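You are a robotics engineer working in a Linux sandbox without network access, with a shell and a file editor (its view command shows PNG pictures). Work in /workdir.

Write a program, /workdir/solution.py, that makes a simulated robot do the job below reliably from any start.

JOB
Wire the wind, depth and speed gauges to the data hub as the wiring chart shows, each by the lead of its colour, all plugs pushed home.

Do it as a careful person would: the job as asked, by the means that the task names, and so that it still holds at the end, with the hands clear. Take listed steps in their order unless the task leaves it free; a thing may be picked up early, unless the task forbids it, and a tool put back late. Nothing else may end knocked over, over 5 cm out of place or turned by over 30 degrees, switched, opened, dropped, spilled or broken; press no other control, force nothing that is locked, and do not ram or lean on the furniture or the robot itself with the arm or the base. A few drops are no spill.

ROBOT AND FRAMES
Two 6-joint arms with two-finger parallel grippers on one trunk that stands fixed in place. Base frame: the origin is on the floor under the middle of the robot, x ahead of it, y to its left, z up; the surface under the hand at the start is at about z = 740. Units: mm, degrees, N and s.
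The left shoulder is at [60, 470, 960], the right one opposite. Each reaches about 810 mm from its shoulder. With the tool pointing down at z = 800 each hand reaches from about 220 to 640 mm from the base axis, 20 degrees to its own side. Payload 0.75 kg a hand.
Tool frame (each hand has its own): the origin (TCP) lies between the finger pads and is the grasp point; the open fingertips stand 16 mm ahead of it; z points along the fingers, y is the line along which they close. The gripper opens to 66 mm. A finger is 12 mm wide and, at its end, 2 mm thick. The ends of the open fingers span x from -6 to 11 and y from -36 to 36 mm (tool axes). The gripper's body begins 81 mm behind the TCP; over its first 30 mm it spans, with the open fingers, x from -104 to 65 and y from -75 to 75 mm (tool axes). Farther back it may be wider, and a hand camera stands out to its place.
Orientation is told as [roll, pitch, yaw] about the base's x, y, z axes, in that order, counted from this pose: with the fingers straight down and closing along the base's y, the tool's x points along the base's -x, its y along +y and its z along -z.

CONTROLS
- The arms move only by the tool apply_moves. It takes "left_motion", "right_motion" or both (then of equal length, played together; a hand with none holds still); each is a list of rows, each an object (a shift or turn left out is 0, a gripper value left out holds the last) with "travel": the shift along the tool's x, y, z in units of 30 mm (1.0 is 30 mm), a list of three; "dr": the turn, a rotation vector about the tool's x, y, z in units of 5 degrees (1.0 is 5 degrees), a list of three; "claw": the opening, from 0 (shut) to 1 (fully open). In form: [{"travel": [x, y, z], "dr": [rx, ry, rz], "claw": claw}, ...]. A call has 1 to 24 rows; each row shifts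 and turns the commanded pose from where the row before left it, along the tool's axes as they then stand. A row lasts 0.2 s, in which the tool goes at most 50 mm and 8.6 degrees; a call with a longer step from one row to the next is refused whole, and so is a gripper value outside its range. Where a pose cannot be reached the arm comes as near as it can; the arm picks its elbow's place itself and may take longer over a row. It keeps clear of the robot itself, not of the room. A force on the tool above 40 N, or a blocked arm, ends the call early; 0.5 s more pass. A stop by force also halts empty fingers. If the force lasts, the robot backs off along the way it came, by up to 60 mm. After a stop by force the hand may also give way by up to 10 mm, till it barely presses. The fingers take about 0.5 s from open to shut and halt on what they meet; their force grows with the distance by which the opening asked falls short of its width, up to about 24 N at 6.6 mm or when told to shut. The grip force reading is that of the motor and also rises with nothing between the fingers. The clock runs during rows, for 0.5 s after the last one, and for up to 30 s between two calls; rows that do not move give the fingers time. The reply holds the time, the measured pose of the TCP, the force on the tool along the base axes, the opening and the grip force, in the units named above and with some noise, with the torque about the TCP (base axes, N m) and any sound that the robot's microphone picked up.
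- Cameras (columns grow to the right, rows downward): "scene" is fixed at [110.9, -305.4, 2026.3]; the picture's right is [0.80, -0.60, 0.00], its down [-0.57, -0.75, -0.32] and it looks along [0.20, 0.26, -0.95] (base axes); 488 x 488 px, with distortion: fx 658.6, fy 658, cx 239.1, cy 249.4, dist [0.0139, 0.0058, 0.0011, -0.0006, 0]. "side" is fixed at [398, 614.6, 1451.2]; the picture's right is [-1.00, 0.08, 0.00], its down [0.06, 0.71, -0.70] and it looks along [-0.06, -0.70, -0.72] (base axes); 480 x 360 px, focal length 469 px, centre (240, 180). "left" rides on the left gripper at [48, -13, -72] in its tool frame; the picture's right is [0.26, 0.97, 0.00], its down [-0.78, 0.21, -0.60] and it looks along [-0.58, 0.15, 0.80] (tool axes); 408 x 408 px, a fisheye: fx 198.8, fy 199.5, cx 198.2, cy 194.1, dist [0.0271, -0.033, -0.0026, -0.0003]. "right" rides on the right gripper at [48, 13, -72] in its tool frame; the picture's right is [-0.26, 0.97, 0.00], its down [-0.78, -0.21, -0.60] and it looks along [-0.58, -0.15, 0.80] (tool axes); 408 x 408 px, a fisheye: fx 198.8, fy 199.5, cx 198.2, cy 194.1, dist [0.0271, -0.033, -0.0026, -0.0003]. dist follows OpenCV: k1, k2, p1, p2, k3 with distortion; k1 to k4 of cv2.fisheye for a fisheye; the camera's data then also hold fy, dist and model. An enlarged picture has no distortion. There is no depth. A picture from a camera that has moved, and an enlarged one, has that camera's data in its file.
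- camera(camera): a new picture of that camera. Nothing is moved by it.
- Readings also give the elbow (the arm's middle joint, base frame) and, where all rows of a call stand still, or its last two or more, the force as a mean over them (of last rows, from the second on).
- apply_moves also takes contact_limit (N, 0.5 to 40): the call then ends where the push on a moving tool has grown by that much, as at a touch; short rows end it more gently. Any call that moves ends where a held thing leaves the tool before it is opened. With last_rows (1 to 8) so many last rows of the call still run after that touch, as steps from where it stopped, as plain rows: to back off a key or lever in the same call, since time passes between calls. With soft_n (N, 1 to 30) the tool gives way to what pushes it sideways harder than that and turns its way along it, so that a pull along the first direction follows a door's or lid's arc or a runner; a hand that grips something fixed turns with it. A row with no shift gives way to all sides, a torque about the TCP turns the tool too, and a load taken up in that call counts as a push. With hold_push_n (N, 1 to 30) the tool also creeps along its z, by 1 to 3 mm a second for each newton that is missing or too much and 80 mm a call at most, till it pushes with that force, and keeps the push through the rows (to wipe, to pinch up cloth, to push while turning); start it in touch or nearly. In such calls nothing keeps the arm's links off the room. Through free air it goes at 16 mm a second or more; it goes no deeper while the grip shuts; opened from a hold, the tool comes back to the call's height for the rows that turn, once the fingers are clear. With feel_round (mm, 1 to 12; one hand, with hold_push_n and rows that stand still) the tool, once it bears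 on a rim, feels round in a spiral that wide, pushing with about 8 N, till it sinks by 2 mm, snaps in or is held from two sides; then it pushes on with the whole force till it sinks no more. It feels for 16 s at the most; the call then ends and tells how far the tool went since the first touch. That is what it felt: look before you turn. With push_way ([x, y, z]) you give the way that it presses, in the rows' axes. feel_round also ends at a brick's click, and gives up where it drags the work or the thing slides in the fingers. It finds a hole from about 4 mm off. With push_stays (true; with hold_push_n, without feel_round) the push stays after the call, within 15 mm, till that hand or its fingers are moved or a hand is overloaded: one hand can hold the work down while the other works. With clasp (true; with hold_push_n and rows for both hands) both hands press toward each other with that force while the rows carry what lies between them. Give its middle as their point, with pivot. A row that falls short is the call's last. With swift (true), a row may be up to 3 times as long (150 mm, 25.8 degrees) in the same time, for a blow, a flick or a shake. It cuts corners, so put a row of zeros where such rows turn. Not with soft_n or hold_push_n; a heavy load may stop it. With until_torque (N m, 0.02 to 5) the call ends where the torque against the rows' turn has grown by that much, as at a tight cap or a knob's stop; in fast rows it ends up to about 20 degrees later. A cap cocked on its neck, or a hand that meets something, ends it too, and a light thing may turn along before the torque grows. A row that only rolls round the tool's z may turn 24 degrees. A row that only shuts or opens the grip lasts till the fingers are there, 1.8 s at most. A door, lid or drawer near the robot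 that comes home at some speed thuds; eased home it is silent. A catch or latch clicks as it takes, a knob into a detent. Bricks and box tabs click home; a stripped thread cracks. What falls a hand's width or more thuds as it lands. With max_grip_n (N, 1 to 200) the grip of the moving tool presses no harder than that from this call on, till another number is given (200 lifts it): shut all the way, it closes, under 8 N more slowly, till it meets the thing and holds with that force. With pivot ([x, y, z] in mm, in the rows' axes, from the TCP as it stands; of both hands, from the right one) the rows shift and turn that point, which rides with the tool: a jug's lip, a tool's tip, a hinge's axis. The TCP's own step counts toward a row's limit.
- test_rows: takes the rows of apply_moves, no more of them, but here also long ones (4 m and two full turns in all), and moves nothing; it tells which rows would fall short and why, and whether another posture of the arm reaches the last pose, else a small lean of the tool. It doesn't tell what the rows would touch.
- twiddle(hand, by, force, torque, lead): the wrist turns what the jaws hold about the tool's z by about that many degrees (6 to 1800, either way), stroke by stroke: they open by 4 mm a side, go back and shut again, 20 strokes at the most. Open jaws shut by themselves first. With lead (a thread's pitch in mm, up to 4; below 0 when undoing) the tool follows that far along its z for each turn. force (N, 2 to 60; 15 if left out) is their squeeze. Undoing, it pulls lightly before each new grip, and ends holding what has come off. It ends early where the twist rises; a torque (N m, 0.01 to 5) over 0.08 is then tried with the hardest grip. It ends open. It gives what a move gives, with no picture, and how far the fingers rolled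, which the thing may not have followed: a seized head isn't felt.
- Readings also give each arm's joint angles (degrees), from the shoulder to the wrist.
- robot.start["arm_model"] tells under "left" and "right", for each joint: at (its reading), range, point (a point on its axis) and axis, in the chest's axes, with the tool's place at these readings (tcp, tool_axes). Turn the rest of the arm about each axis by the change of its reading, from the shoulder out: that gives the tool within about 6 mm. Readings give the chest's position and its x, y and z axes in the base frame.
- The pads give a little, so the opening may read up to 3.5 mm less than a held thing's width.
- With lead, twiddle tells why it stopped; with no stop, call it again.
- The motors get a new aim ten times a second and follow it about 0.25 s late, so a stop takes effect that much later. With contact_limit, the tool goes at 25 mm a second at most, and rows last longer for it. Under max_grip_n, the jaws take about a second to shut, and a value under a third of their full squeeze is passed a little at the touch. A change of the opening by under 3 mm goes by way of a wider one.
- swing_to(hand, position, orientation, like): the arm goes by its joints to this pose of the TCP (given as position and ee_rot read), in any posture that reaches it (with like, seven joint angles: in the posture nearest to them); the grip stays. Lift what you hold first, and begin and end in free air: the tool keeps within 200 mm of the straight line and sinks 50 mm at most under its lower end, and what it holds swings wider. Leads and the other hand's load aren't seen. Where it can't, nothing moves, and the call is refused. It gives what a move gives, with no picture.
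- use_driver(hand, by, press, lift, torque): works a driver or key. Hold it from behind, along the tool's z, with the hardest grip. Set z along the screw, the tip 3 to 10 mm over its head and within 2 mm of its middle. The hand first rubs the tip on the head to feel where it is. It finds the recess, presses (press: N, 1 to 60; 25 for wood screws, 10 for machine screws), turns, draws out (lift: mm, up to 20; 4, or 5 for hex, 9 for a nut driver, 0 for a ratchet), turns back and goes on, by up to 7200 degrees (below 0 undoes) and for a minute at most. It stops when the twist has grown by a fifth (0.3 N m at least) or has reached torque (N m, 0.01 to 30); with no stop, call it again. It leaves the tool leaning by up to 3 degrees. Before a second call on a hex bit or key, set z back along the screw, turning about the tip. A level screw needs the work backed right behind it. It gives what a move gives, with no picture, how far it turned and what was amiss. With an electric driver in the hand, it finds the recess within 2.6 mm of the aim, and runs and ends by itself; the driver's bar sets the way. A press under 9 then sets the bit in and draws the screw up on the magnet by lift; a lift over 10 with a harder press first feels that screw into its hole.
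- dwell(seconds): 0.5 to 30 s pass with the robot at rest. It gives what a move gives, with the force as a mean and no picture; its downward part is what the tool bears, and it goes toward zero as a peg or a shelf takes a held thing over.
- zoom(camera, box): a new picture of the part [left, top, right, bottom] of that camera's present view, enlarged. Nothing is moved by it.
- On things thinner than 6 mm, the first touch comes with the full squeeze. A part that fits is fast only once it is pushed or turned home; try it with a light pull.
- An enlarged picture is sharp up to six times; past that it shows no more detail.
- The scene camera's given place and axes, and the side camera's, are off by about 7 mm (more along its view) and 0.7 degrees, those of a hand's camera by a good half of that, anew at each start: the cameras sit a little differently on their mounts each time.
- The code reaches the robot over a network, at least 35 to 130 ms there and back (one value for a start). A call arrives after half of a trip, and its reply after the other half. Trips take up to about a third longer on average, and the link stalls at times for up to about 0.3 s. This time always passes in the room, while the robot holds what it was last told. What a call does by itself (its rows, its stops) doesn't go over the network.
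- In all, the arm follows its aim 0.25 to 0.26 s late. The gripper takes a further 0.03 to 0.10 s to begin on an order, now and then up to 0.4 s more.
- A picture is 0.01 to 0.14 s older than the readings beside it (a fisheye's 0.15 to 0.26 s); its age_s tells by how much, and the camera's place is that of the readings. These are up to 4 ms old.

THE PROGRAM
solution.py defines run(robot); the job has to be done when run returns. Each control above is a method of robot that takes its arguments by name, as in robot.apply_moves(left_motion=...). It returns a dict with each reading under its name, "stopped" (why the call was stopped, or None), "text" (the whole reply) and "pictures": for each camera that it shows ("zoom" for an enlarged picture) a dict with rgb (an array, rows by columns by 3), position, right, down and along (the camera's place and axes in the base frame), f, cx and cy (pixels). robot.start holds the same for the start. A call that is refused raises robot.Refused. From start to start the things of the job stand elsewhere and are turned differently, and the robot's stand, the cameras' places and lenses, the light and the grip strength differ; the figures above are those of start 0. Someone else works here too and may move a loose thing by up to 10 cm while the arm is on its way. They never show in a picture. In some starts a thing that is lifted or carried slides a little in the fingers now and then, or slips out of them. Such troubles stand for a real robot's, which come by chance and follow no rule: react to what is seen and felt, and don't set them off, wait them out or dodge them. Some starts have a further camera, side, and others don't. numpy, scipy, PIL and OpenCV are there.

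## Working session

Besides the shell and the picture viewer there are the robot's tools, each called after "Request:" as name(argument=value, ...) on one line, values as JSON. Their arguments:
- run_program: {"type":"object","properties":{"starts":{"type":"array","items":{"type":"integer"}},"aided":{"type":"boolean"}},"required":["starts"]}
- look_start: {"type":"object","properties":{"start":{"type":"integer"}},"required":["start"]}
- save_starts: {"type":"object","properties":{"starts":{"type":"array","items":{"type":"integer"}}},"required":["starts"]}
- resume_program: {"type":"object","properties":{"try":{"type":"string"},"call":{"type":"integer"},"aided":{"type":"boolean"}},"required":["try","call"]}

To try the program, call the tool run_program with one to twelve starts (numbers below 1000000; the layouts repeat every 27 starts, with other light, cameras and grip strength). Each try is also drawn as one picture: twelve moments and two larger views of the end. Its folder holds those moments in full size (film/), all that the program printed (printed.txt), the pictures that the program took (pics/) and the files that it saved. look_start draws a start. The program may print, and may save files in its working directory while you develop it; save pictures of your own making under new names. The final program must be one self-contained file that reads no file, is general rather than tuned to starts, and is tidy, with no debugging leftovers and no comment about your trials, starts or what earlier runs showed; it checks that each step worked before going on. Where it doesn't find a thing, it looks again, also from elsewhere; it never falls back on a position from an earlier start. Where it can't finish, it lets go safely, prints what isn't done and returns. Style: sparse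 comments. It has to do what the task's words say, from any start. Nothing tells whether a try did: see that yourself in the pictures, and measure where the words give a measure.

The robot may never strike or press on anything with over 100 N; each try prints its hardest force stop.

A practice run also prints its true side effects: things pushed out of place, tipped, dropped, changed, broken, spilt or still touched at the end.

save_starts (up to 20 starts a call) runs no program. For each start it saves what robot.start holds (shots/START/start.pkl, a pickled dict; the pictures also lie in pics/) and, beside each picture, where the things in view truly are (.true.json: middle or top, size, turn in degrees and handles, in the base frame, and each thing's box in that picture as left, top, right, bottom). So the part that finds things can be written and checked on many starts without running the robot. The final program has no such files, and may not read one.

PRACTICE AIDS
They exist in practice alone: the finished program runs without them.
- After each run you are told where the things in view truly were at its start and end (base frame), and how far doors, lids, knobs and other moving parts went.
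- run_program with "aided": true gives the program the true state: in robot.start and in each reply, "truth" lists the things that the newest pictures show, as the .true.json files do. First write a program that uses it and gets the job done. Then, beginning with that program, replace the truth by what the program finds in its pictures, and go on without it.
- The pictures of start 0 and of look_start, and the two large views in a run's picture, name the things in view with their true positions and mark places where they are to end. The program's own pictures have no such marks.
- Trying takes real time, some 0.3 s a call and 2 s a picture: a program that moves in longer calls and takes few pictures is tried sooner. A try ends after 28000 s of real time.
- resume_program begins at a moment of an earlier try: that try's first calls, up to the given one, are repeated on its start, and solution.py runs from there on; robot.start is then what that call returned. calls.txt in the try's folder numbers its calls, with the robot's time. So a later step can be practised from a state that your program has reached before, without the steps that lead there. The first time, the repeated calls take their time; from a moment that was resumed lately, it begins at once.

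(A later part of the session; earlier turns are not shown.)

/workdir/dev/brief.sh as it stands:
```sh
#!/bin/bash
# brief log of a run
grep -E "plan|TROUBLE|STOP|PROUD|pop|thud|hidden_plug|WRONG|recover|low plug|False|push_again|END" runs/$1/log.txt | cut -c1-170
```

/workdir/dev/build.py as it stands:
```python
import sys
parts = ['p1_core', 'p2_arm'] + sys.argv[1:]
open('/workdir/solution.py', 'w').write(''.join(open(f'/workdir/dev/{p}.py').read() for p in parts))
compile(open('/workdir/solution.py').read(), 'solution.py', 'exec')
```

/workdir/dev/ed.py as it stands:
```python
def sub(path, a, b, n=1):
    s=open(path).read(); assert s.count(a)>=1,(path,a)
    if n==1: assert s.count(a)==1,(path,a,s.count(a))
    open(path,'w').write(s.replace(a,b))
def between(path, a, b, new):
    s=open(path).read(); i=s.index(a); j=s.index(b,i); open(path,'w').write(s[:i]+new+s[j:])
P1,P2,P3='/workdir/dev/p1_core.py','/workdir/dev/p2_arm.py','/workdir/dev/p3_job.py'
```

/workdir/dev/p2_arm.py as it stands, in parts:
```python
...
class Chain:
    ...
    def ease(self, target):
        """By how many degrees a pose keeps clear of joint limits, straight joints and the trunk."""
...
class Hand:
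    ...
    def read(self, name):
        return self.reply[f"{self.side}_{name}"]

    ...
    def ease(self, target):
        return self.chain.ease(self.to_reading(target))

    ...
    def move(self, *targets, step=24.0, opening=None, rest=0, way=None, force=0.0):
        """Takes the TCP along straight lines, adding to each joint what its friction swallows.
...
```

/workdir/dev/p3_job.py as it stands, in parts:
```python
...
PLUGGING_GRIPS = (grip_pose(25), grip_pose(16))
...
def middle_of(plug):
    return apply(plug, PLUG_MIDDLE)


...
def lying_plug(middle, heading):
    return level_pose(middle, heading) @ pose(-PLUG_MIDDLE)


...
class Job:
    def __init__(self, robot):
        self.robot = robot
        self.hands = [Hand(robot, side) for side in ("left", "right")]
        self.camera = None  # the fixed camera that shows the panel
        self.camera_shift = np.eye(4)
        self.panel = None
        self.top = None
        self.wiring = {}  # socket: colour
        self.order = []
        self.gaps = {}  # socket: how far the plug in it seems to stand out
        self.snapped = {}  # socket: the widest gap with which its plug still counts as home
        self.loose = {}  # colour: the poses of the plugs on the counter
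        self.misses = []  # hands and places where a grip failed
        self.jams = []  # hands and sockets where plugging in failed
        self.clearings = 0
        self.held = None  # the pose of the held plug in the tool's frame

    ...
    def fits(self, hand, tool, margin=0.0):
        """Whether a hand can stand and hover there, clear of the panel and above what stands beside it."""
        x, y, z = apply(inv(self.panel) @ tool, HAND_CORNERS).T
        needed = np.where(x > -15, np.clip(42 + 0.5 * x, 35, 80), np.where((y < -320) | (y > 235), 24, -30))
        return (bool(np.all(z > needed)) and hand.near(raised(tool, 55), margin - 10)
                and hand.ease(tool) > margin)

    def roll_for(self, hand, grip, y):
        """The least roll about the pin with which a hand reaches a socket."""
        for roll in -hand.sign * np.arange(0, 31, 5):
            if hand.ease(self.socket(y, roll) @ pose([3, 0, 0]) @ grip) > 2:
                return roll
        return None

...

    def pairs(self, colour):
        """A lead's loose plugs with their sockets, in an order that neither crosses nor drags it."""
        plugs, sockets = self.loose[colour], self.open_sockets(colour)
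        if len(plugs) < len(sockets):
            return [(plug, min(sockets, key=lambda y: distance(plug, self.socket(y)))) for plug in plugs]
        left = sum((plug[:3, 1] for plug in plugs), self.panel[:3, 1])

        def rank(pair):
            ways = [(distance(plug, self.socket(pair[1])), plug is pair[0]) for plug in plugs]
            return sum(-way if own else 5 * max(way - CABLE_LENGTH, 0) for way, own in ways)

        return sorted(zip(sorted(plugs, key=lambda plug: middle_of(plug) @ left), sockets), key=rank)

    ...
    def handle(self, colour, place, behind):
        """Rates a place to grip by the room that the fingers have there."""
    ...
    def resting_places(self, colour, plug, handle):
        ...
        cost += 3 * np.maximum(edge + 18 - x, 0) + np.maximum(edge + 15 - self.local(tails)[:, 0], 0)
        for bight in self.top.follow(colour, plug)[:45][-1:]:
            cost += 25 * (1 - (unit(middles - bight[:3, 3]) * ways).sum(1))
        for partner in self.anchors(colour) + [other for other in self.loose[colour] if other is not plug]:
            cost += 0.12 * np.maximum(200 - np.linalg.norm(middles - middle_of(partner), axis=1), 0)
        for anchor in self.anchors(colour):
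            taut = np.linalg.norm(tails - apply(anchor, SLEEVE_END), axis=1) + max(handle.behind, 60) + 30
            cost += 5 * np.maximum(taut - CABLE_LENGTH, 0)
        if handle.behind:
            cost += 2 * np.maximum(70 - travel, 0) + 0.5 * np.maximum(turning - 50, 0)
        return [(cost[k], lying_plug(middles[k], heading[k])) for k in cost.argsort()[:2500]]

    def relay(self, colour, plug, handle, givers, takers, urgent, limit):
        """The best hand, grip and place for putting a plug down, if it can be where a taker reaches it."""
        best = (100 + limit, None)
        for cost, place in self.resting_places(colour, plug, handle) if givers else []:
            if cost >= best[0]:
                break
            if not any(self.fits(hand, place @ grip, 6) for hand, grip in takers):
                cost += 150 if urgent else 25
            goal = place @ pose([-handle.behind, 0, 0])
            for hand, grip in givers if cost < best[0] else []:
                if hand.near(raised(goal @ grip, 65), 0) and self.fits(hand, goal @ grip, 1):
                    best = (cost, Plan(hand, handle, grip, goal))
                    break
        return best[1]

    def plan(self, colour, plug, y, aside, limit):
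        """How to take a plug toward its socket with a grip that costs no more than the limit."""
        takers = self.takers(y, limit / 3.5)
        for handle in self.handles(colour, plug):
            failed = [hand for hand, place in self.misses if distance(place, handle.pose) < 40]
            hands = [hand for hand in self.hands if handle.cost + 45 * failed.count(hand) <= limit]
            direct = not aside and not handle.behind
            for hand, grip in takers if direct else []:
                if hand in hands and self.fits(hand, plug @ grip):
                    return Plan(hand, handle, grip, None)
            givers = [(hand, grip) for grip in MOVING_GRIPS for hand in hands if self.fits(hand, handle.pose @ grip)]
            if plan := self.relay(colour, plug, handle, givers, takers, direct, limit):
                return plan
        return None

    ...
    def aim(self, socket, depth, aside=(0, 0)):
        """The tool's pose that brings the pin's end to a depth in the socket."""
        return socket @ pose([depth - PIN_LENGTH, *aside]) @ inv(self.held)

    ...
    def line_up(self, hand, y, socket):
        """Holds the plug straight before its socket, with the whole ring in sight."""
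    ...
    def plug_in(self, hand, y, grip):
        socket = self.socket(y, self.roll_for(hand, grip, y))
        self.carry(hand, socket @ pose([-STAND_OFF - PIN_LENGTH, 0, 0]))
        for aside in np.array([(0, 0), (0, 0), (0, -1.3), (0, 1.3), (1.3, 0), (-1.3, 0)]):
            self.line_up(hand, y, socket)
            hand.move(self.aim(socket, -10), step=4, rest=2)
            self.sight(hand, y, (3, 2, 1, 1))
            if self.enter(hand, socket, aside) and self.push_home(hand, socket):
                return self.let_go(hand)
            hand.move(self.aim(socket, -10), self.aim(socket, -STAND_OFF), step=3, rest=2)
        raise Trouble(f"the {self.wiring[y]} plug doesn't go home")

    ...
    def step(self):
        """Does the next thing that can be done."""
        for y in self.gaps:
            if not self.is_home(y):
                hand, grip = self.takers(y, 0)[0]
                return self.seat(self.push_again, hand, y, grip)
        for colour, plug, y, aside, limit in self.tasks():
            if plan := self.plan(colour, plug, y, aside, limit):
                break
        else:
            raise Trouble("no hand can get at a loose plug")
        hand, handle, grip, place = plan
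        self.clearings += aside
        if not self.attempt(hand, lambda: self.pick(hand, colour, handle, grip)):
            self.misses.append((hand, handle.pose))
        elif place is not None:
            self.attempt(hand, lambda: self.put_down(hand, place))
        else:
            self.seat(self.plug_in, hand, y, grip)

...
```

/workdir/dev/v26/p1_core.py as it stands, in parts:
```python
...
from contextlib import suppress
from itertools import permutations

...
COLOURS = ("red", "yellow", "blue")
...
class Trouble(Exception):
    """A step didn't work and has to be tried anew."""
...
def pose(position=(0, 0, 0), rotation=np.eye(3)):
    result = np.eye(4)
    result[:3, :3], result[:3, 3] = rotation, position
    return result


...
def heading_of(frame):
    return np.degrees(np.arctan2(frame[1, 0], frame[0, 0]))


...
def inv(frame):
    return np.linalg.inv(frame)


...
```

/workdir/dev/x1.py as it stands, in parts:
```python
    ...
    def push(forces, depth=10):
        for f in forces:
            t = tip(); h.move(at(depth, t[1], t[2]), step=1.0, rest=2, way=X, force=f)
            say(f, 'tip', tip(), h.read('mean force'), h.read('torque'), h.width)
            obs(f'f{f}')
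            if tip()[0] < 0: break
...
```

```bash
cd /workdir; cat dev/ed.py; mkdir -p dev/v28; cp dev/p?_*.py dev/v28/; cat > tmp/e.py <<'E'
import sys; sys.path.insert(0,'dev')
from ed import *
between(P3,'    def roll_for(self','    def pairs(self','''    def ease_at(self, hand, grip, y, roll):
        return hand.ease(self.socket(y, roll) @ pose([3, 0, 0]) @ grip)

    def roll_for(self, hand, grip, y):
        """The least roll about the pin with which a hand reaches a socket with room to push."""
        return max(-hand.sign * np.arange(0, 31, 5), key=lambda roll: min(self.ease_at(hand, grip, y, roll), 7))

    def takers(self, y, leeway):
        """The hands and grips that can plug into a socket, from the handiest to one worse by the leeway."""
        options = []
        for hand, (rank, grip) in product(self.hands, enumerate(PLUGGING_GRIPS)):
            roll = self.roll_for(hand, grip, y)
            if self.ease_at(hand, grip, y, roll) > 4:
                options.append((abs(roll) + 12 * rank + 25 * self.jams.count((hand, y)), hand, grip))
        if not options:
            raise Trouble("no hand reaches a socket")
        options.sort(key=lambda option: option[0])
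        return [(hand, grip) for cost, hand, grip in options if cost <= options[0][0] + leeway]

''')
sub(P3,'''        if handle.behind:
            cost += 2 * np.maximum(70 - travel''','''        for used in self.rests[colour]:
            cost += 40 * (np.linalg.norm(middles - middle_of(used), axis=1) < 45)
        if handle.behind:
            cost += 2 * np.maximum(70 - travel''')
sub(P3,'''            if not any(self.fits(hand, place @ grip, 6) for hand, grip in takers):
                cost += 150 if urgent else 25
''','''            # A cable that hangs over the edge swings a freed plug round toward the panel.
            swung = lying_plug(middle_of(place), heading_of(place) / 3)
            if not all(any(self.fits(hand, lie @ grip, 6) for hand, grip in takers) for lie in (place, swung)):
                cost += 150 if urgent else 25
''')
sub(P3,'takers = self.takers(y, limit / 3.5)','takers = self.takers(y, limit / 3.5 + 4 * len(self.rests[colour]))')
sub(P3,'''        self.clearings = 0
''','''        self.rests = {colour: [] for colour in COLOURS}  # where plugs have been put down
        self.clearings = 0
''')
sub(P3,'''        elif place is not None:
''','''        elif place is not None:
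            self.rests[colour].append(place)
''')
sub(P3,'''            self.line_up(hand, y, socket)
            hand.move(self.aim(socket, -10), step=4, rest=2)
''','''            self.line_up(hand, y, socket)
            socket = self.socket(y, self.roll_for(hand, inv(self.held), y))
            hand.move(self.aim(socket, -10), step=4, rest=2)
''')
sub(P1,'from itertools import ','from itertools import product, ') if 'product' not in open(P1).read() else None
E
python3 tmp/e.py; head -40 dev/p1_core.py
```

```text
def sub(path, a, b, n=1):
    s=open(path).read(); assert s.count(a)>=1,(path,a)
    if n==1: assert s.count(a)==1,(path,a,s.count(a))
    open(path,'w').write(s.replace(a,b))
def between(path, a, b, new):
    s=open(path).read(); i=s.index(a); j=s.index(b,i); open(path,'w').write(s[:i]+new+s[j:])
P1,P2,P3='/workdir/dev/p1_core.py','/workdir/dev/p2_arm.py','/workdir/dev/p3_job.py'
"""Wires the wind, depth and speed gauges to the data hub as the wiring chart shows.

Lengths are in mm and angles in degrees; a pose is a 4 x 4 matrix. The world frame is the base
frame as the scene camera sees it. Each hand ties its readings to it by looking at the sockets.
"""
from collections import namedtuple
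from contextlib import suppress
from itertools import product, permutations

import cv2
import numpy as np
from scipy.ndimage import gaussian_filter1d, map_coordinates
from scipy.spatial.transform import Rotation

TABLE_Z = 740.0
LEFT = np.array([0.0, 1.0, 0.0])
UP = np.array([0.0, 0.0, 1.0])
TOOL_DOWN = np.diag([-1.0, 1.0, -1.0])
FINGERTIP = np.array([4.0, 0.0, 15.5])
FULL_OPENING = 66.0
APPROACH_OPENING = 28.0
TRUNK_CLEARANCE = 240.0
JOINT_PLAY = np.array([0.11, 0.72, 0.26, 0.0, 0.15, 0.0])
JOINT_GRAIN = 0.03
JOINT_STIFFNESS = np.array([36.0, 80.0, 70.0, 27.0, 40.0, 15.0])

# Panel frame: origin in the hub's middle socket, x into the socket, z up.
SOCKET_HEIGHT = 42.0
HUB_SOCKETS = (55.0, 0.0, -55.0)
GAUGE_SOCKETS = (137.5, -137.5, -237.5)
SOCKETS = HUB_SOCKETS + GAUGE_SOCKETS
RING_OUTER, RING_INNER = 9.85, 6.44
DISPLAY_MIDDLE = np.array([43.0, 0.0, 50.0])
DISPLAYS = DISPLAY_MIDDLE + np.outer(GAUGE_SOCKETS, LEFT)
DISPLAY_UP = np.array([0.893, 0.0, 0.450])
DISPLAY_HALF = (35.3, 27.1)
CHART_FOOT = np.array([107.0, 0.0, -SOCKET_HEIGHT])
CHART_UP = np.array([0.5, 0.0, 0.866])
COLOURS = ("red", "yellow", "blue")
```

```bash
cd /workdir; sed -i 's/from itertools import product, permutations/from itertools import permutations, product/' dev/p1_core.py; python3 dev/build.py p3_job wrap wrap2; python3 -c "import ast;ast.parse(open('solution.py').read())"; cat dev/replay.py | head -40; timeout 500 python3 dev/replay.py 028_start3 2>&1 | tail -5; grep plan tmp/rp/028_start3/log.txt
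```

```text
"""python3 dev/replay.py RUN : runs solution.py against the recorded replies of a run (in tmp/rp)."""
import sys,os,pickle,shutil
sys.path.insert(0,'/workdir/dev')
from load import calls
import numpy as np
run=sys.argv[1]; C=calls(run); n=run.split('start')[1]
def flat(kw):
    out=[]
    for k in sorted(kw):
        v=kw[k]
        if k.endswith('motion'): out+= [x for r in v for x in r.get('travel',[])+r.get('dr',[])]
        elif k=='box': out+=v
    return np.array(out,float)
class R:
    class Refused(Exception): pass
    def __init__(s):
        p=f'/workdir/runs/{run}/start.pkl'
        s.start=pickle.load(open(p if os.path.exists(p) else f'/workdir/shots/{n}/start.pkl','rb')); s.k=0
    def __getattr__(s,name):
        def call(**kw):
            for k in range(s.k,len(C)):
                nm,k2,r=C[k]
                if nm==name and sorted(k2)==sorted(kw) and k2.get('camera')==kw.get('camera'):
                    a,b=flat(kw),flat(k2)
                    if a.shape==b.shape and (not len(a) or np.abs(a-b).max()<(3 if name=='zoom' else 0.1)):
                        s.k=k+1; return r
            print('replay ends at',s.k,name); sys.exit()
        return call
d=f'/workdir/tmp/rp/{run}'; shutil.rmtree(d,ignore_errors=True); os.makedirs(d); os.chdir(d)
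ns={'__name__':'sol'}; exec(open('/workdir/solution.py').read(),ns); ns['run'](R())
replay ends at 100 apply_moves
calls 100 troubles 0
[ 38   48] plan blue (-112,-198 h22) -> 137.5: right pitch 15 ASIDE RELAY to (-240,-10 h75)
[ 56   83] plan red (-66,-126 h7) -> -237.5: right pitch 25 roll 0
[ 90  136] plan red (-81,-34 h37) -> -55.0: right pitch 25 roll 10
```

Request:
run_program(starts=[3,21,22,23,24,25,113,117])

```text
start 3: the program ran to its end; ended at 466 s after 287 calls; force stops 0; side effects: none; picture: runs/029_start3/film.png
truly, at the start (base frame, mm): yellow lead middle [311.0, 172.0, 743.0]; yellow plug middle [411.0, 244.0, 748.0], turned -77.0 degrees; yellow plug middle [432.0, 150.0, 748.0], turned -77.0 degrees; red lead middle [339.0, -46.0, 743.0]; red plug middle [442.0, 21.0, 748.0], turned -80.0 degrees; red plug middle [459.0, -73.0, 748.0], turned -80.0 degrees; blue lead middle [326.0, -227.0, 743.0]; blue plug middle [413.0, -144.0, 748.0], turned -66.0 degrees; blue plug middle [452.0, -232.0, 748.0], turned -66.0 degrees; red t-shirt middle [365.0, -409.0, 767.0], its own corners (two of the hem, then the upper outer ends) [[393.0, -422.0, 746.0], [404.0, -399.0, 746.0], [354.0, -317.0, 745.0], [458.0, -485.0, 745.0]], the middle of its top edge [351.0, -453.0, 745.0], 25% lying open; scrap tray middle [320.0, 335.0, 752.0], turned -90.0 degrees; washing basket middle [488.0, -398.0, 765.0], turned -90.0 degrees; new filter element middle [500.0, 328.0, 776.0], turned -90.0 degrees; yellow t-shirt middle [593.0, -392.0, 778.0], its own corners (two of the hem, then the upper outer ends) [[610.0, -370.0, 745.0], [602.0, -421.0, 746.0], [630.0, -474.0, 745.0], [543.0, -344.0, 745.0]], the middle of its top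 edge [596.0, -421.0, 811.0], 18% lying open; wiring chart middle [721.0, 10.0, 873.0], turned -88.0 degrees
truly, at the end (base frame, mm): yellow lead middle [405.0, 12.0, 761.0]; yellow plug middle [508.0, 107.0, 782.0], turned -90.0 degrees; yellow plug middle [507.0, -85.0, 782.0], turned -90.0 degrees; red lead middle [403.0, -93.0, 761.0]; red plug middle [508.0, -2.0, 782.0], turned -90.0 degrees; red plug middle [507.0, -185.0, 783.0], turned -90.0 degrees; blue lead middle [400.0, 127.0, 761.0]; blue plug middle [508.0, 190.0, 782.0], turned -89.0 degrees; blue plug middle [509.0, 53.0, 782.0], turned -90.0 degrees; tee bolt middle [419.0, 557.0, 807.0], turned -140.0 degrees; clogged filter element middle [305.0, 535.0, 776.0], turned -90.0 degrees; red t-shirt middle [365.0, -409.0, 767.0], its own corners (two of the hem, then the upper outer ends) [[393.0, -422.0, 746.0], [404.0, -399.0, 746.0], [354.0, -317.0, 745.0], [458.0, -485.0, 745.0]], the middle of its top edge [351.0, -453.0, 745.0], 25% lying open; scrap tray middle [320.0, 335.0, 752.0], turned -90.0 degrees; washing basket middle [488.0, -398.0, 765.0], turned -90.0 degrees; new filter element middle [500.0, 328.0, 776.0], turned -90.0 degrees; filter lid middle [520.0, 662.0, 776.0], turned -90.0 degrees
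calls 287 troubles 0

start 21: the program ran to its end; ended at 510 s after 300 calls; force stops 0; side effects: none; picture: runs/029_start21/film.png
truly, at the start (base frame, mm): yellow lead middle [307.0, 315.0, 743.0]; yellow plug middle [430.0, 320.0, 748.0], turned -110.0 degrees; yellow plug middle [396.0, 231.0, 748.0], turned -110.0 degrees; red lead middle [321.0, 156.0, 743.0]; red plug middle [444.0, 160.0, 748.0], turned -111.0 degrees; red plug middle [409.0, 71.0, 748.0], turned -111.0 degrees; blue lead middle [349.0, 8.0, 743.0]; blue plug middle [469.0, -20.0, 748.0], turned -126.0 degrees; blue plug middle [413.0, -98.0, 748.0], turned -126.0 degrees; red t-shirt middle [365.0, -309.0, 767.0], its own corners (two of the hem, then the upper outer ends) [[393.0, -322.0, 746.0], [404.0, -299.0, 746.0], [354.0, -217.0, 745.0], [458.0, -385.0, 745.0]], the middle of its top edge [351.0, -353.0, 745.0], 25% lying open; washing basket middle [488.0, -298.0, 765.0], turned -90.0 degrees; yellow t-shirt middle [593.0, -292.0, 778.0], its own corners (two of the hem, then the upper outer ends) [[610.0, -270.0, 745.0], [602.0, -321.0, 746.0], [630.0, -374.0, 745.0], [543.0, -244.0, 745.0]], the middle of its top edge [596.0, -321.0, 811.0], 18% lying open; wiring chart middle [722.0, 111.0, 873.0], turned -88.0 degrees; scrap tray middle [320.0, 435.0, 752.0], turned -90.0 degrees; new filter element middle [500.0, 428.0, 776.0], turned -90.0 degrees
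truly, at the end (base frame, mm): yellow lead middle [405.0, 110.0, 760.0]; yellow plug middle [508.0, 207.0, 782.0], turned -90.0 degrees; yellow plug middle [508.0, 15.0, 781.0], turned -90.0 degrees; red lead middle [404.0, 6.0, 760.0]; red plug middle [508.0, 97.0, 782.0], turned -89.0 degrees; red plug middle [508.0, -85.0, 781.0], turned -90.0 degrees; blue lead middle [399.0, 219.0, 761.0]; blue plug middle [508.0, 290.0, 782.0], turned -89.0 degrees; blue plug middle [508.0, 152.0, 782.0], turned -89.0 degrees; tee bolt middle [419.0, 657.0, 807.0], turned -140.0 degrees; scrap tray middle [320.0, 435.0, 752.0], turned -90.0 degrees; clogged filter element middle [305.0, 635.0, 776.0], turned -90.0 degrees; new filter element middle [500.0, 428.0, 776.0], turned -90.0 degrees; red t-shirt middle [365.0, -309.0, 767.0], its own corners (two of the hem, then the upper outer ends) [[393.0, -322.0, 746.0], [404.0, -299.0, 746.0], [354.0, -217.0, 745.0], [458.0, -385.0, 745.0]], the middle of its top edge [351.0, -353.0, 745.0], 25% lying open; washing basket middle [488.0, -298.0, 765.0], turned -90.0 degrees; yellow t-shirt middle [593.0, -292.0, 778.0], its own corners (two of the hem, then the upper outer ends) [[610.0, -270.0, 745.0], [602.0, -321.0, 746.0], [630.0, -374.0, 745.0], [543.0, -244.0, 745.0]], the middle of its top edge [596.0, -321.0, 811.0], 18% lying open
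calls 300 troubles 0

start 22: the program ran to its end; ended at 561 s after 330 calls; force stops 0; side effects: none; picture: runs/029_start22/film.png
truly, at the start (base frame, mm): yellow lead middle [327.0, 205.0, 743.0]; yellow plug middle [439.0, 256.0, 748.0], turned -88.0 degrees; yellow plug middle [442.0, 160.0, 748.0], turned -88.0 degrees; red lead middle [298.0, -39.0, 743.0]; red plug middle [399.0, 31.0, 748.0], turned -79.0 degrees; red plug middle [419.0, -63.0, 748.0], turned -78.0 degrees; blue lead middle [300.0, -88.0, 744.0]; blue plug middle [400.0, -15.0, 748.0], turned -76.0 degrees; blue plug middle [421.0, -109.0, 748.0], turned -77.0 degrees; scrap tray middle [320.0, 335.0, 752.0], turned -90.0 degrees; red t-shirt middle [365.0, -409.0, 767.0], its own corners (two of the hem, then the upper outer ends) [[393.0, -422.0, 746.0], [404.0, -399.0, 746.0], [354.0, -317.0, 745.0], [458.0, -485.0, 745.0]], the middle of its top edge [351.0, -453.0, 745.0], 25% lying open; new filter element middle [500.0, 328.0, 776.0], turned -90.0 degrees; washing basket middle [488.0, -398.0, 765.0], turned -90.0 degrees; yellow t-shirt middle [593.0, -392.0, 778.0], its own corners (two of the hem, then the upper outer ends) [[610.0, -370.0, 745.0], [602.0, -421.0, 746.0], [630.0, -474.0, 745.0], [543.0, -344.0, 745.0]], the middle of its top edge [596.0, -421.0, 811.0], 18% lying open; wiring chart middle [718.0, -1.0, 873.0], turned -89.0 degrees
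truly, at the end (base frame, mm): yellow lead middle [405.0, 12.0, 760.0]; yellow plug middle [508.0, 108.0, 782.0], turned -91.0 degrees; yellow plug middle [508.0, -85.0, 782.0], turned -91.0 degrees; red lead middle [403.0, -94.0, 761.0]; red plug middle [507.0, -2.0, 783.0], turned -90.0 degrees; red plug middle [507.0, -185.0, 782.0], turned -89.0 degrees; blue lead middle [399.0, 120.0, 761.0]; blue plug middle [507.0, 190.0, 782.0], turned -89.0 degrees; blue plug middle [507.0, 52.0, 782.0], turned -89.0 degrees; clogged filter element middle [305.0, 535.0, 776.0], turned -90.0 degrees; red t-shirt middle [365.0, -409.0, 767.0], its own corners (two of the hem, then the upper outer ends) [[393.0, -422.0, 746.0], [404.0, -399.0, 746.0], [354.0, -317.0, 745.0], [458.0, -485.0, 745.0]], the middle of its top edge [351.0, -453.0, 745.0], 25% lying open; scrap tray middle [320.0, 335.0, 752.0], turned -90.0 degrees; washing basket middle [488.0, -398.0, 765.0], turned -90.0 degrees; new filter element middle [500.0, 328.0, 776.0], turned -90.0 degrees; filter lid middle [520.0, 662.0, 776.0], turned -90.0 degrees; yellow t-shirt middle [593.0, -392.0, 778.0], its own corners (two of the hem, then the upper outer ends) [[610.0, -370.0, 745.0], [602.0, -421.0, 746.0], [630.0, -474.0, 745.0], [543.0, -344.0, 745.0]], the middle of its top edge [596.0, -421.0, 811.0], 18% lying open
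calls 330 troubles 0

start 23: the program ran to its end; ended at 485 s after 304 calls; force stops 0; side effects: none; picture: runs/029_start23/film.png
truly, at the start (base frame, mm): yellow lead middle [308.0, 131.0, 743.0]; yellow plug middle [391.0, 221.0, 748.0], turned -65.0 degrees; yellow plug middle [431.0, 134.0, 748.0], turned -65.0 degrees; red lead middle [357.0, -22.0, 743.0]; red plug middle [461.0, 43.0, 748.0], turned -81.0 degrees; red plug middle [476.0, -52.0, 748.0], turned -81.0 degrees; blue lead middle [328.0, -185.0, 743.0]; blue plug middle [403.0, -87.0, 748.0], turned -61.0 degrees; blue plug middle [451.0, -171.0, 748.0], turned -60.0 degrees; new filter element middle [500.0, 328.0, 776.0], turned -90.0 degrees; scrap tray middle [320.0, 335.0, 752.0], turned -90.0 degrees; red t-shirt middle [365.0, -409.0, 767.0], its own corners (two of the hem, then the upper outer ends) [[393.0, -422.0, 746.0], [404.0, -399.0, 746.0], [354.0, -317.0, 745.0], [458.0, -485.0, 745.0]], the middle of its top edge [351.0, -453.0, 745.0], 25% lying open; tee bolt middle [419.0, 557.0, 807.0], turned -140.0 degrees; washing basket middle [488.0, -398.0, 765.0], turned -90.0 degrees; clogged filter element middle [305.0, 535.0, 776.0], turned -90.0 degrees; wiring chart middle [720.0, -22.0, 873.0], turned -89.0 degrees
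truly, at the end (base frame, mm): yellow lead middle [405.0, 11.0, 760.0]; yellow plug middle [508.0, 107.0, 782.0], turned -89.0 degrees; yellow plug middle [508.0, -85.0, 782.0], turned -90.0 degrees; red lead middle [404.0, -93.0, 760.0]; red plug middle [508.0, -2.0, 782.0], turned -90.0 degrees; red plug middle [507.0, -185.0, 782.0], turned -90.0 degrees; blue lead middle [399.0, 122.0, 761.0]; blue plug middle [508.0, 190.0, 782.0], turned -91.0 degrees; blue plug middle [508.0, 52.0, 782.0], turned -90.0 degrees; tee bolt middle [419.0, 557.0, 807.0], turned -140.0 degrees; clogged filter element middle [305.0, 535.0, 776.0], turned -90.0 degrees; red t-shirt middle [365.0, -409.0, 767.0], its own corners (two of the hem, then the upper outer ends) [[393.0, -422.0, 746.0], [404.0, -399.0, 746.0], [354.0, -317.0, 745.0], [458.0, -485.0, 745.0]], the middle of its top edge [351.0, -453.0, 745.0], 25% lying open; scrap tray middle [320.0, 335.0, 752.0], turned -90.0 degrees; washing basket middle [488.0, -398.0, 765.0], turned -90.0 degrees; new filter element middle [500.0, 328.0, 776.0], turned -90.0 degrees; filter lid middle [520.0, 662.0, 776.0], turned -90.0 degrees
calls 304 troubles 1

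start 24: the program ran to its end; ended at 451 s after 275 calls; force stops 0; side effects: none; picture: runs/029_start24/film.png
truly, at the start (base frame, mm): yellow lead middle [309.0, 206.0, 743.0]; yellow plug middle [430.0, 231.0, 748.0], turned -101.0 degrees; yellow plug middle [411.0, 137.0, 748.0], turned -101.0 degrees; red lead middle [331.0, -41.0, 743.0]; red plug middle [421.0, 43.0, 748.0], turned -70.0 degrees; red plug middle [453.0, -47.0, 748.0], turned -70.0 degrees; blue lead middle [269.0, -188.0, 743.0]; blue plug middle [374.0, -124.0, 748.0], turned -82.0 degrees; blue plug middle [388.0, -219.0, 748.0], turned -82.0 degrees; scrap tray middle [320.0, 335.0, 752.0], turned -90.0 degrees; new filter element middle [500.0, 328.0, 776.0], turned -90.0 degrees; red t-shirt middle [365.0, -409.0, 767.0], its own corners (two of the hem, then the upper outer ends) [[393.0, -422.0, 746.0], [404.0, -399.0, 746.0], [354.0, -317.0, 745.0], [458.0, -485.0, 745.0]], the middle of its top edge [351.0, -453.0, 745.0], 25% lying open; washing basket middle [488.0, -398.0, 765.0], turned -90.0 degrees
truly, at the end (base frame, mm): yellow lead middle [404.0, 12.0, 760.0]; yellow plug middle [507.0, 107.0, 782.0], turned -90.0 degrees; yellow plug middle [508.0, -85.0, 782.0], turned -90.0 degrees; red lead middle [403.0, -95.0, 759.0]; red plug middle [508.0, -3.0, 781.0], turned -90.0 degrees; red plug middle [507.0, -185.0, 782.0], turned -90.0 degrees; blue lead middle [399.0, 121.0, 761.0]; blue plug middle [507.0, 190.0, 782.0], turned -90.0 degrees; blue plug middle [508.0, 52.0, 781.0], turned -89.0 degrees; tee bolt middle [419.0, 557.0, 807.0], turned -140.0 degrees; clogged filter element middle [305.0, 535.0, 776.0], turned -90.0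 degrees; red t-shirt middle [365.0, -409.0, 767.0], its own corners (two of the hem, then the upper outer ends) [[393.0, -422.0, 746.0], [404.0, -399.0, 746.0], [354.0, -317.0, 745.0], [458.0, -485.0, 745.0]], the middle of its top edge [351.0, -453.0, 745.0], 25% lying open; scrap tray middle [320.0, 335.0, 752.0], turned -90.0 degrees; washing basket middle [488.0, -398.0, 765.0], turned -90.0 degrees; new filter element middle [500.0, 328.0, 776.0], turned -90.0 degrees; filter lid middle [520.0, 662.0, 776.0], turned -90.0 degrees
calls 275 troubles 0

start 25: the program ran to its end; ended at 461 s after 274 calls; force stops 0; side effects: none; picture: runs/029_start25/film.png
truly, at the start (base frame, mm): yellow lead middle [300.0, 199.0, 743.0]; yellow plug middle [422.0, 215.0, 748.0], turned -105.0 degrees; yellow plug middle [397.0, 123.0, 748.0], turned -105.0 degrees; red lead middle [324.0, -33.0, 743.0]; red plug middle [398.0, 65.0, 748.0], turned -60.0 degrees; red plug middle [446.0, -18.0, 748.0], turned -60.0 degrees; blue lead middle [290.0, -173.0, 743.0]; blue plug middle [404.0, -126.0, 748.0], turned -91.0 degrees; blue plug middle [403.0, -222.0, 748.0], turned -91.0 degrees; scrap tray middle [320.0, 335.0, 752.0], turned -90.0 degrees; new filter element middle [500.0, 328.0, 776.0], turned -90.0 degrees; red t-shirt middle [365.0, -409.0, 767.0], its own corners (two of the hem, then the upper outer ends) [[393.0, -422.0, 746.0], [404.0, -399.0, 746.0], [354.0, -317.0, 745.0], [458.0, -484.0, 745.0]], the middle of its top edge [351.0, -452.0, 745.0], 25% lying open; washing basket middle [488.0, -398.0, 765.0], turned -90.0 degrees; yellow t-shirt middle [593.0, -391.0, 778.0], its own corners (two of the hem, then the upper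 outer ends) [[610.0, -369.0, 745.0], [602.0, -421.0, 746.0], [630.0, -474.0, 745.0], [543.0, -344.0, 745.0]], the middle of its top edge [596.0, -421.0, 811.0], 18% lying open
truly, at the end (base frame, mm): yellow lead middle [405.0, 12.0, 760.0]; yellow plug middle [508.0, 107.0, 782.0], turned -89.0 degrees; yellow plug middle [508.0, -85.0, 781.0], turned -90.0 degrees; red lead middle [403.0, -93.0, 761.0]; red plug middle [508.0, -2.0, 782.0], turned -90.0 degrees; red plug middle [507.0, -185.0, 782.0], turned -90.0 degrees; blue lead middle [399.0, 123.0, 761.0]; blue plug middle [508.0, 190.0, 782.0], turned -90.0 degrees; blue plug middle [508.0, 53.0, 782.0], turned -90.0 degrees; tee bolt middle [419.0, 558.0, 807.0], turned -140.0 degrees; clogged filter element middle [305.0, 535.0, 776.0], turned -90.0 degrees; red t-shirt middle [365.0, -409.0, 767.0], its own corners (two of the hem, then the upper outer ends) [[393.0, -422.0, 746.0], [404.0, -399.0, 746.0], [354.0, -317.0, 745.0], [458.0, -484.0, 745.0]], the middle of its top edge [351.0, -452.0, 745.0], 25% lying open; washing basket middle [488.0, -398.0, 765.0], turned -90.0 degrees; scrap tray middle [320.0, 335.0, 752.0], turned -90.0 degrees; new filter element middle [500.0, 328.0, 776.0], turned -90.0 degrees; filter lid middle [520.0, 662.0, 776.0], turned -90.0 degrees
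calls 274 troubles 0

start 113: the program ran to its end; ended at 710 s after 533 calls; force stops 0; side effects: none; picture: runs/029_start113/film.png
truly, at the start (base frame, mm): yellow lead middle [311.0, 181.0, 743.0]; yellow plug middle [430.0, 210.0, 748.0], turned -99.0 degrees; yellow plug middle [414.0, 115.0, 748.0], turned -99.0 degrees; red lead middle [349.0, -86.0, 743.0]; red plug middle [418.0, 15.0, 748.0], turned -58.0 degrees; red plug middle [470.0, -66.0, 748.0], turned -58.0 degrees; blue lead middle [282.0, -164.0, 744.0]; blue plug middle [380.0, -87.0, 748.0], turned -71.0 degrees; blue plug middle [402.0, -179.0, 748.0], turned -76.0 degrees; scrap tray middle [320.0, 335.0, 752.0], turned -90.0 degrees; new filter element middle [500.0, 328.0, 776.0], turned -90.0 degrees
truly, at the end (base frame, mm): yellow lead middle [404.0, 12.0, 761.0]; yellow plug middle [507.0, 108.0, 782.0], turned -90.0 degrees; yellow plug middle [507.0, -85.0, 782.0], turned -90.0 degrees; red lead middle [402.0, -94.0, 760.0]; red plug middle [507.0, -3.0, 781.0], turned -88.0 degrees; red plug middle [507.0, -185.0, 782.0], turned -90.0 degrees; blue lead middle [399.0, 121.0, 761.0]; blue plug middle [508.0, 190.0, 782.0], turned -90.0 degrees; blue plug middle [508.0, 52.0, 782.0], turned -89.0 degrees; tee bolt middle [419.0, 557.0, 807.0], turned -140.0 degrees; clogged filter element middle [305.0, 535.0, 776.0], turned -90.0 degrees; red t-shirt middle [365.0, -409.0, 767.0], its own corners (two of the hem, then the upper outer ends) [[393.0, -422.0, 746.0], [404.0, -399.0, 746.0], [354.0, -317.0, 745.0], [458.0, -485.0, 745.0]], the middle of its top edge [351.0, -453.0, 745.0], 25% lying open; scrap tray middle [320.0, 335.0, 752.0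], turned -90.0 degrees; washing basket middle [488.0, -398.0, 765.0], turned -90.0 degrees; new filter element middle [500.0, 328.0, 776.0], turned -90.0 degrees; yellow t-shirt middle [593.0, -392.0, 778.0], its own corners (two of the hem, then the upper outer ends) [[610.0, -370.0, 745.0], [602.0, -421.0, 746.0], [630.0, -474.0, 745.0], [543.0, -344.0, 745.0]], the middle of its top edge [596.0, -421.0, 811.0], 18% lying open
calls 533 troubles 1

start 117: the program ran to its end; ended at 749 s after 553 calls; force stops 0; side effects: none; picture: runs/029_start117/film.png
truly, at the start (base frame, mm): yellow lead middle [279.0, 244.0, 743.0]; yellow plug middle [402.0, 241.0, 748.0], turned -115.0 degrees; yellow plug middle [361.0, 153.0, 748.0], turned -115.0 degrees; red lead middle [320.0, -40.0, 743.0]; red plug middle [386.0, 64.0, 748.0], turned -55.0 degrees; red plug middle [441.0, -15.0, 748.0], turned -55.0 degrees; blue lead middle [310.0, -170.0, 743.0]; blue plug middle [392.0, -80.0, 748.0], turned -65.0 degrees; blue plug middle [434.0, -166.0, 748.0], turned -64.0 degrees; new filter element middle [500.0, 378.0, 776.0], turned -90.0 degrees; scrap tray middle [320.0, 385.0, 752.0], turned -90.0 degrees; tee bolt middle [419.0, 607.0, 807.0], turned -140.0 degrees; clogged filter element middle [305.0, 585.0, 776.0], turned -90.0 degrees; red t-shirt middle [365.0, -359.0, 767.0], its own corners (two of the hem, then the upper outer ends) [[393.0, -372.0, 746.0], [404.0, -349.0, 746.0], [354.0, -267.0, 745.0], [458.0, -435.0, 745.0]], the middle of its top edge [351.0, -403.0, 745.0], 26% lying open; leaflet middle [714.0, 540.0, 873.0], turned -90.0 degrees; wiring chart middle [734.0, 35.0, 873.0], turned -90.0 degrees
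truly, at the end (base frame, mm): yellow lead middle [404.0, 60.0, 760.0]; yellow plug middle [508.0, 157.0, 782.0], turned -89.0 degrees; yellow plug middle [508.0, -35.0, 781.0], turned -90.0 degrees; red lead middle [403.0, -43.0, 760.0]; red plug middle [508.0, 47.0, 782.0], turned -89.0 degrees; red plug middle [507.0, -135.0, 782.0], turned -91.0 degrees; blue lead middle [399.0, 171.0, 760.0]; blue plug middle [508.0, 240.0, 781.0], turned -90.0 degrees; blue plug middle [508.0, 102.0, 782.0], turned -90.0 degrees; tee bolt middle [419.0, 607.0, 807.0], turned -140.0 degrees; clogged filter element middle [305.0, 585.0, 776.0], turned -90.0 degrees; red t-shirt middle [365.0, -359.0, 767.0], its own corners (two of the hem, then the upper outer ends) [[393.0, -372.0, 746.0], [404.0, -349.0, 746.0], [354.0, -267.0, 745.0], [458.0, -435.0, 745.0]], the middle of its top edge [351.0, -403.0, 745.0], 26% lying open; scrap tray middle [320.0, 385.0, 752.0], turned -90.0 degrees; new filter element middle [500.0, 378.0, 776.0], turned -90.0 degrees; washing basket middle [488.0, -348.0, 765.0], turned -90.0 degrees; yellow t-shirt middle [593.0, -342.0, 778.0], its own corners (two of the hem, then the upper outer ends) [[610.0, -320.0, 745.0], [602.0, -371.0, 746.0], [630.0, -424.0, 745.0], [543.0, -294.0, 745.0]], the middle of its top edge [596.0, -371.0, 811.0], 18% lying open
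calls 553 troubles 0
```

```bash
cd /workdir; for s in 3 21 22 23 24 25 113 117; do echo == $s; bash dev/brief.sh 029_start$s; done; python3 tmp/s1.py 029
```

```text
== 3
[ 38   48] plan blue (-112,-197 h22) -> 137.5: right pitch 15 ASIDE RELAY to (-240,-10 h75)
[ 56   86] plan red (-66,-126 h7) -> -237.5: right pitch 25 roll 0
[ 86  136] plan red (-81,-34 h37) -> -55.0: right pitch 25 roll 10
[112  184] push_home False [ 6.2  1.4 -0.4]
[133  217] plan yellow (-91,99 h15) -> -137.5: left pitch 25 RELAY to (-70,-115 h-30)
[151  251] plan yellow (-110,189 h52) -> 55.0: left pitch 25 roll 0
[177  292] plan yellow (-74,-111 h-30) -> -137.5: right pitch 25 roll 0
[209  341] plan blue (-72,-284 h-15) -> 0.0: right pitch 15 RELAY to (-100,-25 h15)
[228  374] plan blue (-235,-11 h67) -> 137.5: left pitch 25 roll 0
[255  416] plan blue (-97,-25 h-15) -> 0.0: left pitch 25 roll 0
[287  466] END
== 21
[ 38   51] plan blue (-58,-172 h-38) -> 137.5: left pitch 15 ASIDE RELAY to (-230,-85 h75)
[ 57   93] plan blue (-118,-249 h7) -> 0.0: right pitch 15 ASIDE RELAY to (-230,-160 h60)
[ 74  130] plan red (-119,-81 h-23) -> -237.5: left pitch 15 RELAY to (-110,-190 h-45)
[ 92  166] plan red (-115,-188 h-45) -> -237.5: right pitch 25 roll 0
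[123  218] plan red (-78,-1 h45) -> -55.0: left pitch 25 roll 0
[152  268] plan yellow (-130,79 h-23) -> -137.5: left pitch 0 RELAY to (-110,-25 h-45)
[169  299] plan yellow (-112,-21 h-38) -> -137.5: left pitch 16 roll -10
[202  354] plan yellow (-100,133 h60) -> 55.0: left pitch 25 roll 0
[230  400] plan blue (-232,-171 h60) -> 0.0: left pitch 16 roll 0
[256  441] enter False [0. 0.] [ 1.6 -0.  -0.5]
[273  467] plan blue (-245,45 h82) -> 137.5: left pitch 16 roll 0
[300  510] END
== 22
[ 38   51] plan blue (-125,-68 h15) -> 137.5: left pitch 15 ASIDE RELAY to (-220,35 h60)
[ 56   88] plan blue (-104,-161 h8) -> 0.0: right pitch 15 ASIDE RELAY to (-190,-265 h-45)
[ 73  122] plan red (-106,-115 h15) -> -237.5: right pitch 25 roll 0
[103  173] plan red (-122,-24 h45) -> -55.0: left pitch 25 roll -10
[135  231] plan yellow (-82,107 h0) -> -137.5: left pitch 15 RELAY to (-180,-55 h-45)
[152  265] plan yellow (-177,-51 h-45) -> -137.5: right pitch 25 roll 0
[179  311] plan blue (-195,11 h38) -> 137.5: left pitch 15 ASIDE CABLE41 cost 35 open 16 RELAY to (-263,-89 h56)
[196  345] plan yellow (-181,60 h75) -> 55.0: left pitch 25 roll 0
[225  396] plan blue (-190,-260 h-15) -> 0.0: right pitch 25 roll 30
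[251  438] enter False [0. 0.] [-0.1  4.8  1.7]
[267  462] enter False [0. 0.] [-0.2  5.  -0.7]
[283  485] enter False [ 0.  -1.3] [ 0.4  3.5 -1.2]
[304  518] plan blue (-186,-9 h8) -> 137.5: left pitch 25 roll 0
[330  561] END
== 23
[ 38   49] plan blue (-122,-140 h30) -> 137.5: right pitch 15 ASIDE RELAY to (-260,-25 h90)
[ 56   86] plan blue (-74,-223 h15) -> 0.0: right pitch 15 ASIDE RELAY to (-190,-265 h-30)
[ 73  118] plan red (-49,-105 h8) -> -237.5: right pitch 25 roll 0
[101  164] plan red (-62,-12 h38) -> -55.0: right pitch 25 roll 10
[127  207] enter False [0. 0.] [0.1 3.2 1.3]
[144  231] plan yellow (-94,81 h23) -> -137.5: left pitch 15 RELAY to (-110,-25 h0)
[161  263] plan yellow (-132,169 h30) -> 55.0: left pitch 25 roll 0
[187  303] plan yellow (-107,-31 h-15) -> -137.5: right pitch 25 roll 0
[214  346] plan blue (-191,-261 h-22) -> 0.0: right pitch 25 RELAY to (-70,-10 h15)
[233  378] plan blue (-266,-1 h83) -> 137.5: left pitch 25 roll 0
[242  392] pick TROUBLE the fingers closed to 0.0 mm
[245  396] recover 
[248  401] plan blue (-266,-1 h83) -> 137.5: left pitch 25 roll 0
[277  446] plan blue (-67,-6 h0) -> 0.0: left pitch 25 roll 0
[304  485] END
== 24
[ 38   51] plan blue (-151,-178 h8) -> 137.5: right pitch 15 ASIDE RELAY to (-230,5 h60)
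[ 56   89] plan red (-72,-100 h23) -> -237.5: right pitch 25 roll 0
[ 89  143] plan red (-104,-12 h45) -> -55.0: left pitch 25 roll -10
[109  178] enter False [0. 0.] [ 2.2 -0.1 -1. ]
[127  206] plan yellow (-115,85 h-7) -> -137.5: left pitch 15 RELAY to (-190,-55 h-45)
[144  239] plan yellow (-185,-49 h-45) -> -137.5: right pitch 16 roll 0
[174  285] plan yellow (-109,131 h60) -> 55.0: left pitch 25 roll 0
[200  328] plan blue (-136,-270 h-22) -> 0.0: right pitch 25 RELAY to (-70,-10 h30)
[219  362] plan blue (-226,9 h68) -> 137.5: left pitch 25 roll 0
[248  409] plan blue (-70,-6 h0) -> 0.0: left pitch 25 roll 0
[275  451] END
== 25
[ 38   52] plan blue (-125,-179 h0) -> 137.5: right pitch 15 ASIDE RELAY to (-230,5 h60)
[ 56   90] plan red (-81,-71 h30) -> -237.5: right pitch 25 roll 0
[ 83  136] plan red (-127,10 h60) -> -55.0: left pitch 25 roll -10
[114  192] plan yellow (-131,71 h-15) -> -137.5: left pitch 15 RELAY to (-200,-55 h-60)
[131  226] plan yellow (-200,-48 h-60) -> -137.5: right pitch 16 roll 0
[162  277] plan yellow (-109,128 h60) -> 55.0: left pitch 25 roll 0
[179  306] enter False [0. 0.] [ 0.9 -2.2 -1. ]
[196  333] plan blue (-125,-272 h-15) -> 0.0: right pitch 25 RELAY to (-70,-10 h15)
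[215  366] plan blue (-236,10 h68) -> 137.5: left pitch 25 roll 0
[245  415] plan blue (-71,-7 h0) -> 0.0: left pitch 25 roll 0
[274  461] END
== 113
[ 58   70] plan blue (-146,-140 h16) -> 137.5: right pitch 15 ASIDE RELAY to (-230,-25 h61)
[ 96  126] plan blue (-123,-231 h8) -> 0.0: right pitch 15 ASIDE RELAY to (-190,-265 h-14)
[133  176] plan red (-55,-117 h31) -> -237.5: right pitch 25 roll 0
[181  240] plan red (-106,-38 h38) -> -55.0: right pitch 25 roll 10
[229  308] plan yellow (-109,64 h-7) -> -137.5: left pitch 15 RELAY to (-160,-40 h-29)
[266  359] plan yellow (-158,-44 h-37) -> -137.5: right pitch 25 roll 0
[313  424] plan yellow (-98,131 h53) -> 55.0: left pitch 25 roll 0
[360  487] plan blue (-190,-268 h-14) -> 0.0: right pitch 25 RELAY to (-70,-25 h16)
[399  539] plan blue (-232,1 h61) -> 137.5: left pitch 25 roll 0
[409  557]    STOP stopped in row 8 (left hand): the held thing left the tool; the commanded pose is now the measured one
[409  557] plug_in TROUBLE the left hand was stopped: stopped in row 8 (left hand): the held thing left the tool; the commanded pose is now the measured one
[412  561] recover 
[435  584] plan blue (-220,34 h61) -> 137.5: left pitch 25 roll 0
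[484  648] plan blue (-68,-21 h-7) -> 0.0: left pitch 25 roll 0
[533  710] END
== 117
[ 58   73] plan blue (-133,-184 h21) -> 137.5: right pitch 15 ASIDE RELAY to (-230,-40 h74)
[ 96  131] take_stock b:(-89,-266 h6)(-223,-42 h66) r:(-85,-119 h36)(-140,-39 h36) gaps {} z1177 False
[118  156] plan red (-85,-119 h36) -> -237.5: right pitch 25 roll 0
[165  224] take_stock b:(-89,-266 h6)(-223,-45 h74) r:(-138,-39 h44) y:(-124,139 h-24) gaps {-237.5: 0.3} z1177 False
[187  250] plan red (-139,-39 h44) -> -55.0: left pitch 25 roll 0
[233  317] take_stock b:(-89,-266 h6)(-223,-45 h74) gaps {-237.5: -0.1, -55.0: -0.6} z1176 False
[255  342] plan yellow (-165,51 h-24) -> -137.5: left pitch 15 RELAY to (-80,-115 h-46)
[293  396] take_stock b:(-89,-266 h6) y:(-83,-110 h-31)(-119,136 h29) gaps {-237.5: 0.6, -55.0: -0.5} z1177 False
[315  420] take_stock b:(-90,-269 h-1) y:(-83,-110 h-39) gaps {-237.5: -0.3, -55.0: -0.4} z1211 False
[315  420] plan yellow (-83,-110 h-39) -> -137.5: left pitch 25 roll -20
[374  500] plan yellow (-116,129 h59) -> 55.0: left pitch 25 roll 0
[422  567] plan blue (-89,-266 h6) -> 0.0: right pitch 15 RELAY to (-130,-145 h-1)
[459  618] plan blue (-220,-45 h44) -> 137.5: left pitch 25 roll 0
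[505  683] plan blue (-128,-132 h-46) -> 0.0: left pitch 25 roll 0
[553  749] END
('-137.5', 'left', '16', 10) 1 22
('-137.5', 'left', '25', 20) 1 9
('-137.5', 'right', '16', 0) 2 9 13
('-137.5', 'right', '25', 0) 4 9 9 9 17
('-237.5', 'right', '25', 0) 8 13 9 9 17 13 9 9 22
('-55.0', 'left', '25', 0) 2 9 17
('-55.0', 'left', '25', 10) 3 27 e/13 27
('-55.0', 'right', '25', 10) 3 13 e/9 P/22
('0.0', 'left', '16', 0) 1 e/9
('0.0', 'left', '25', 0) 6 9 9 9 9 13 27
('0.0', 'right', '25', 30) 1 e/e/e/17
('137.5', 'left', '16', 0) 1 9
('137.5', 'left', '25', 0) 9 T:one(pNone) 9 9 9 T:mm(pNone) 13 9 9 9
('55.0', 'left', '25', 0) 8 13 13 13 13 9 9 e/9 9
```

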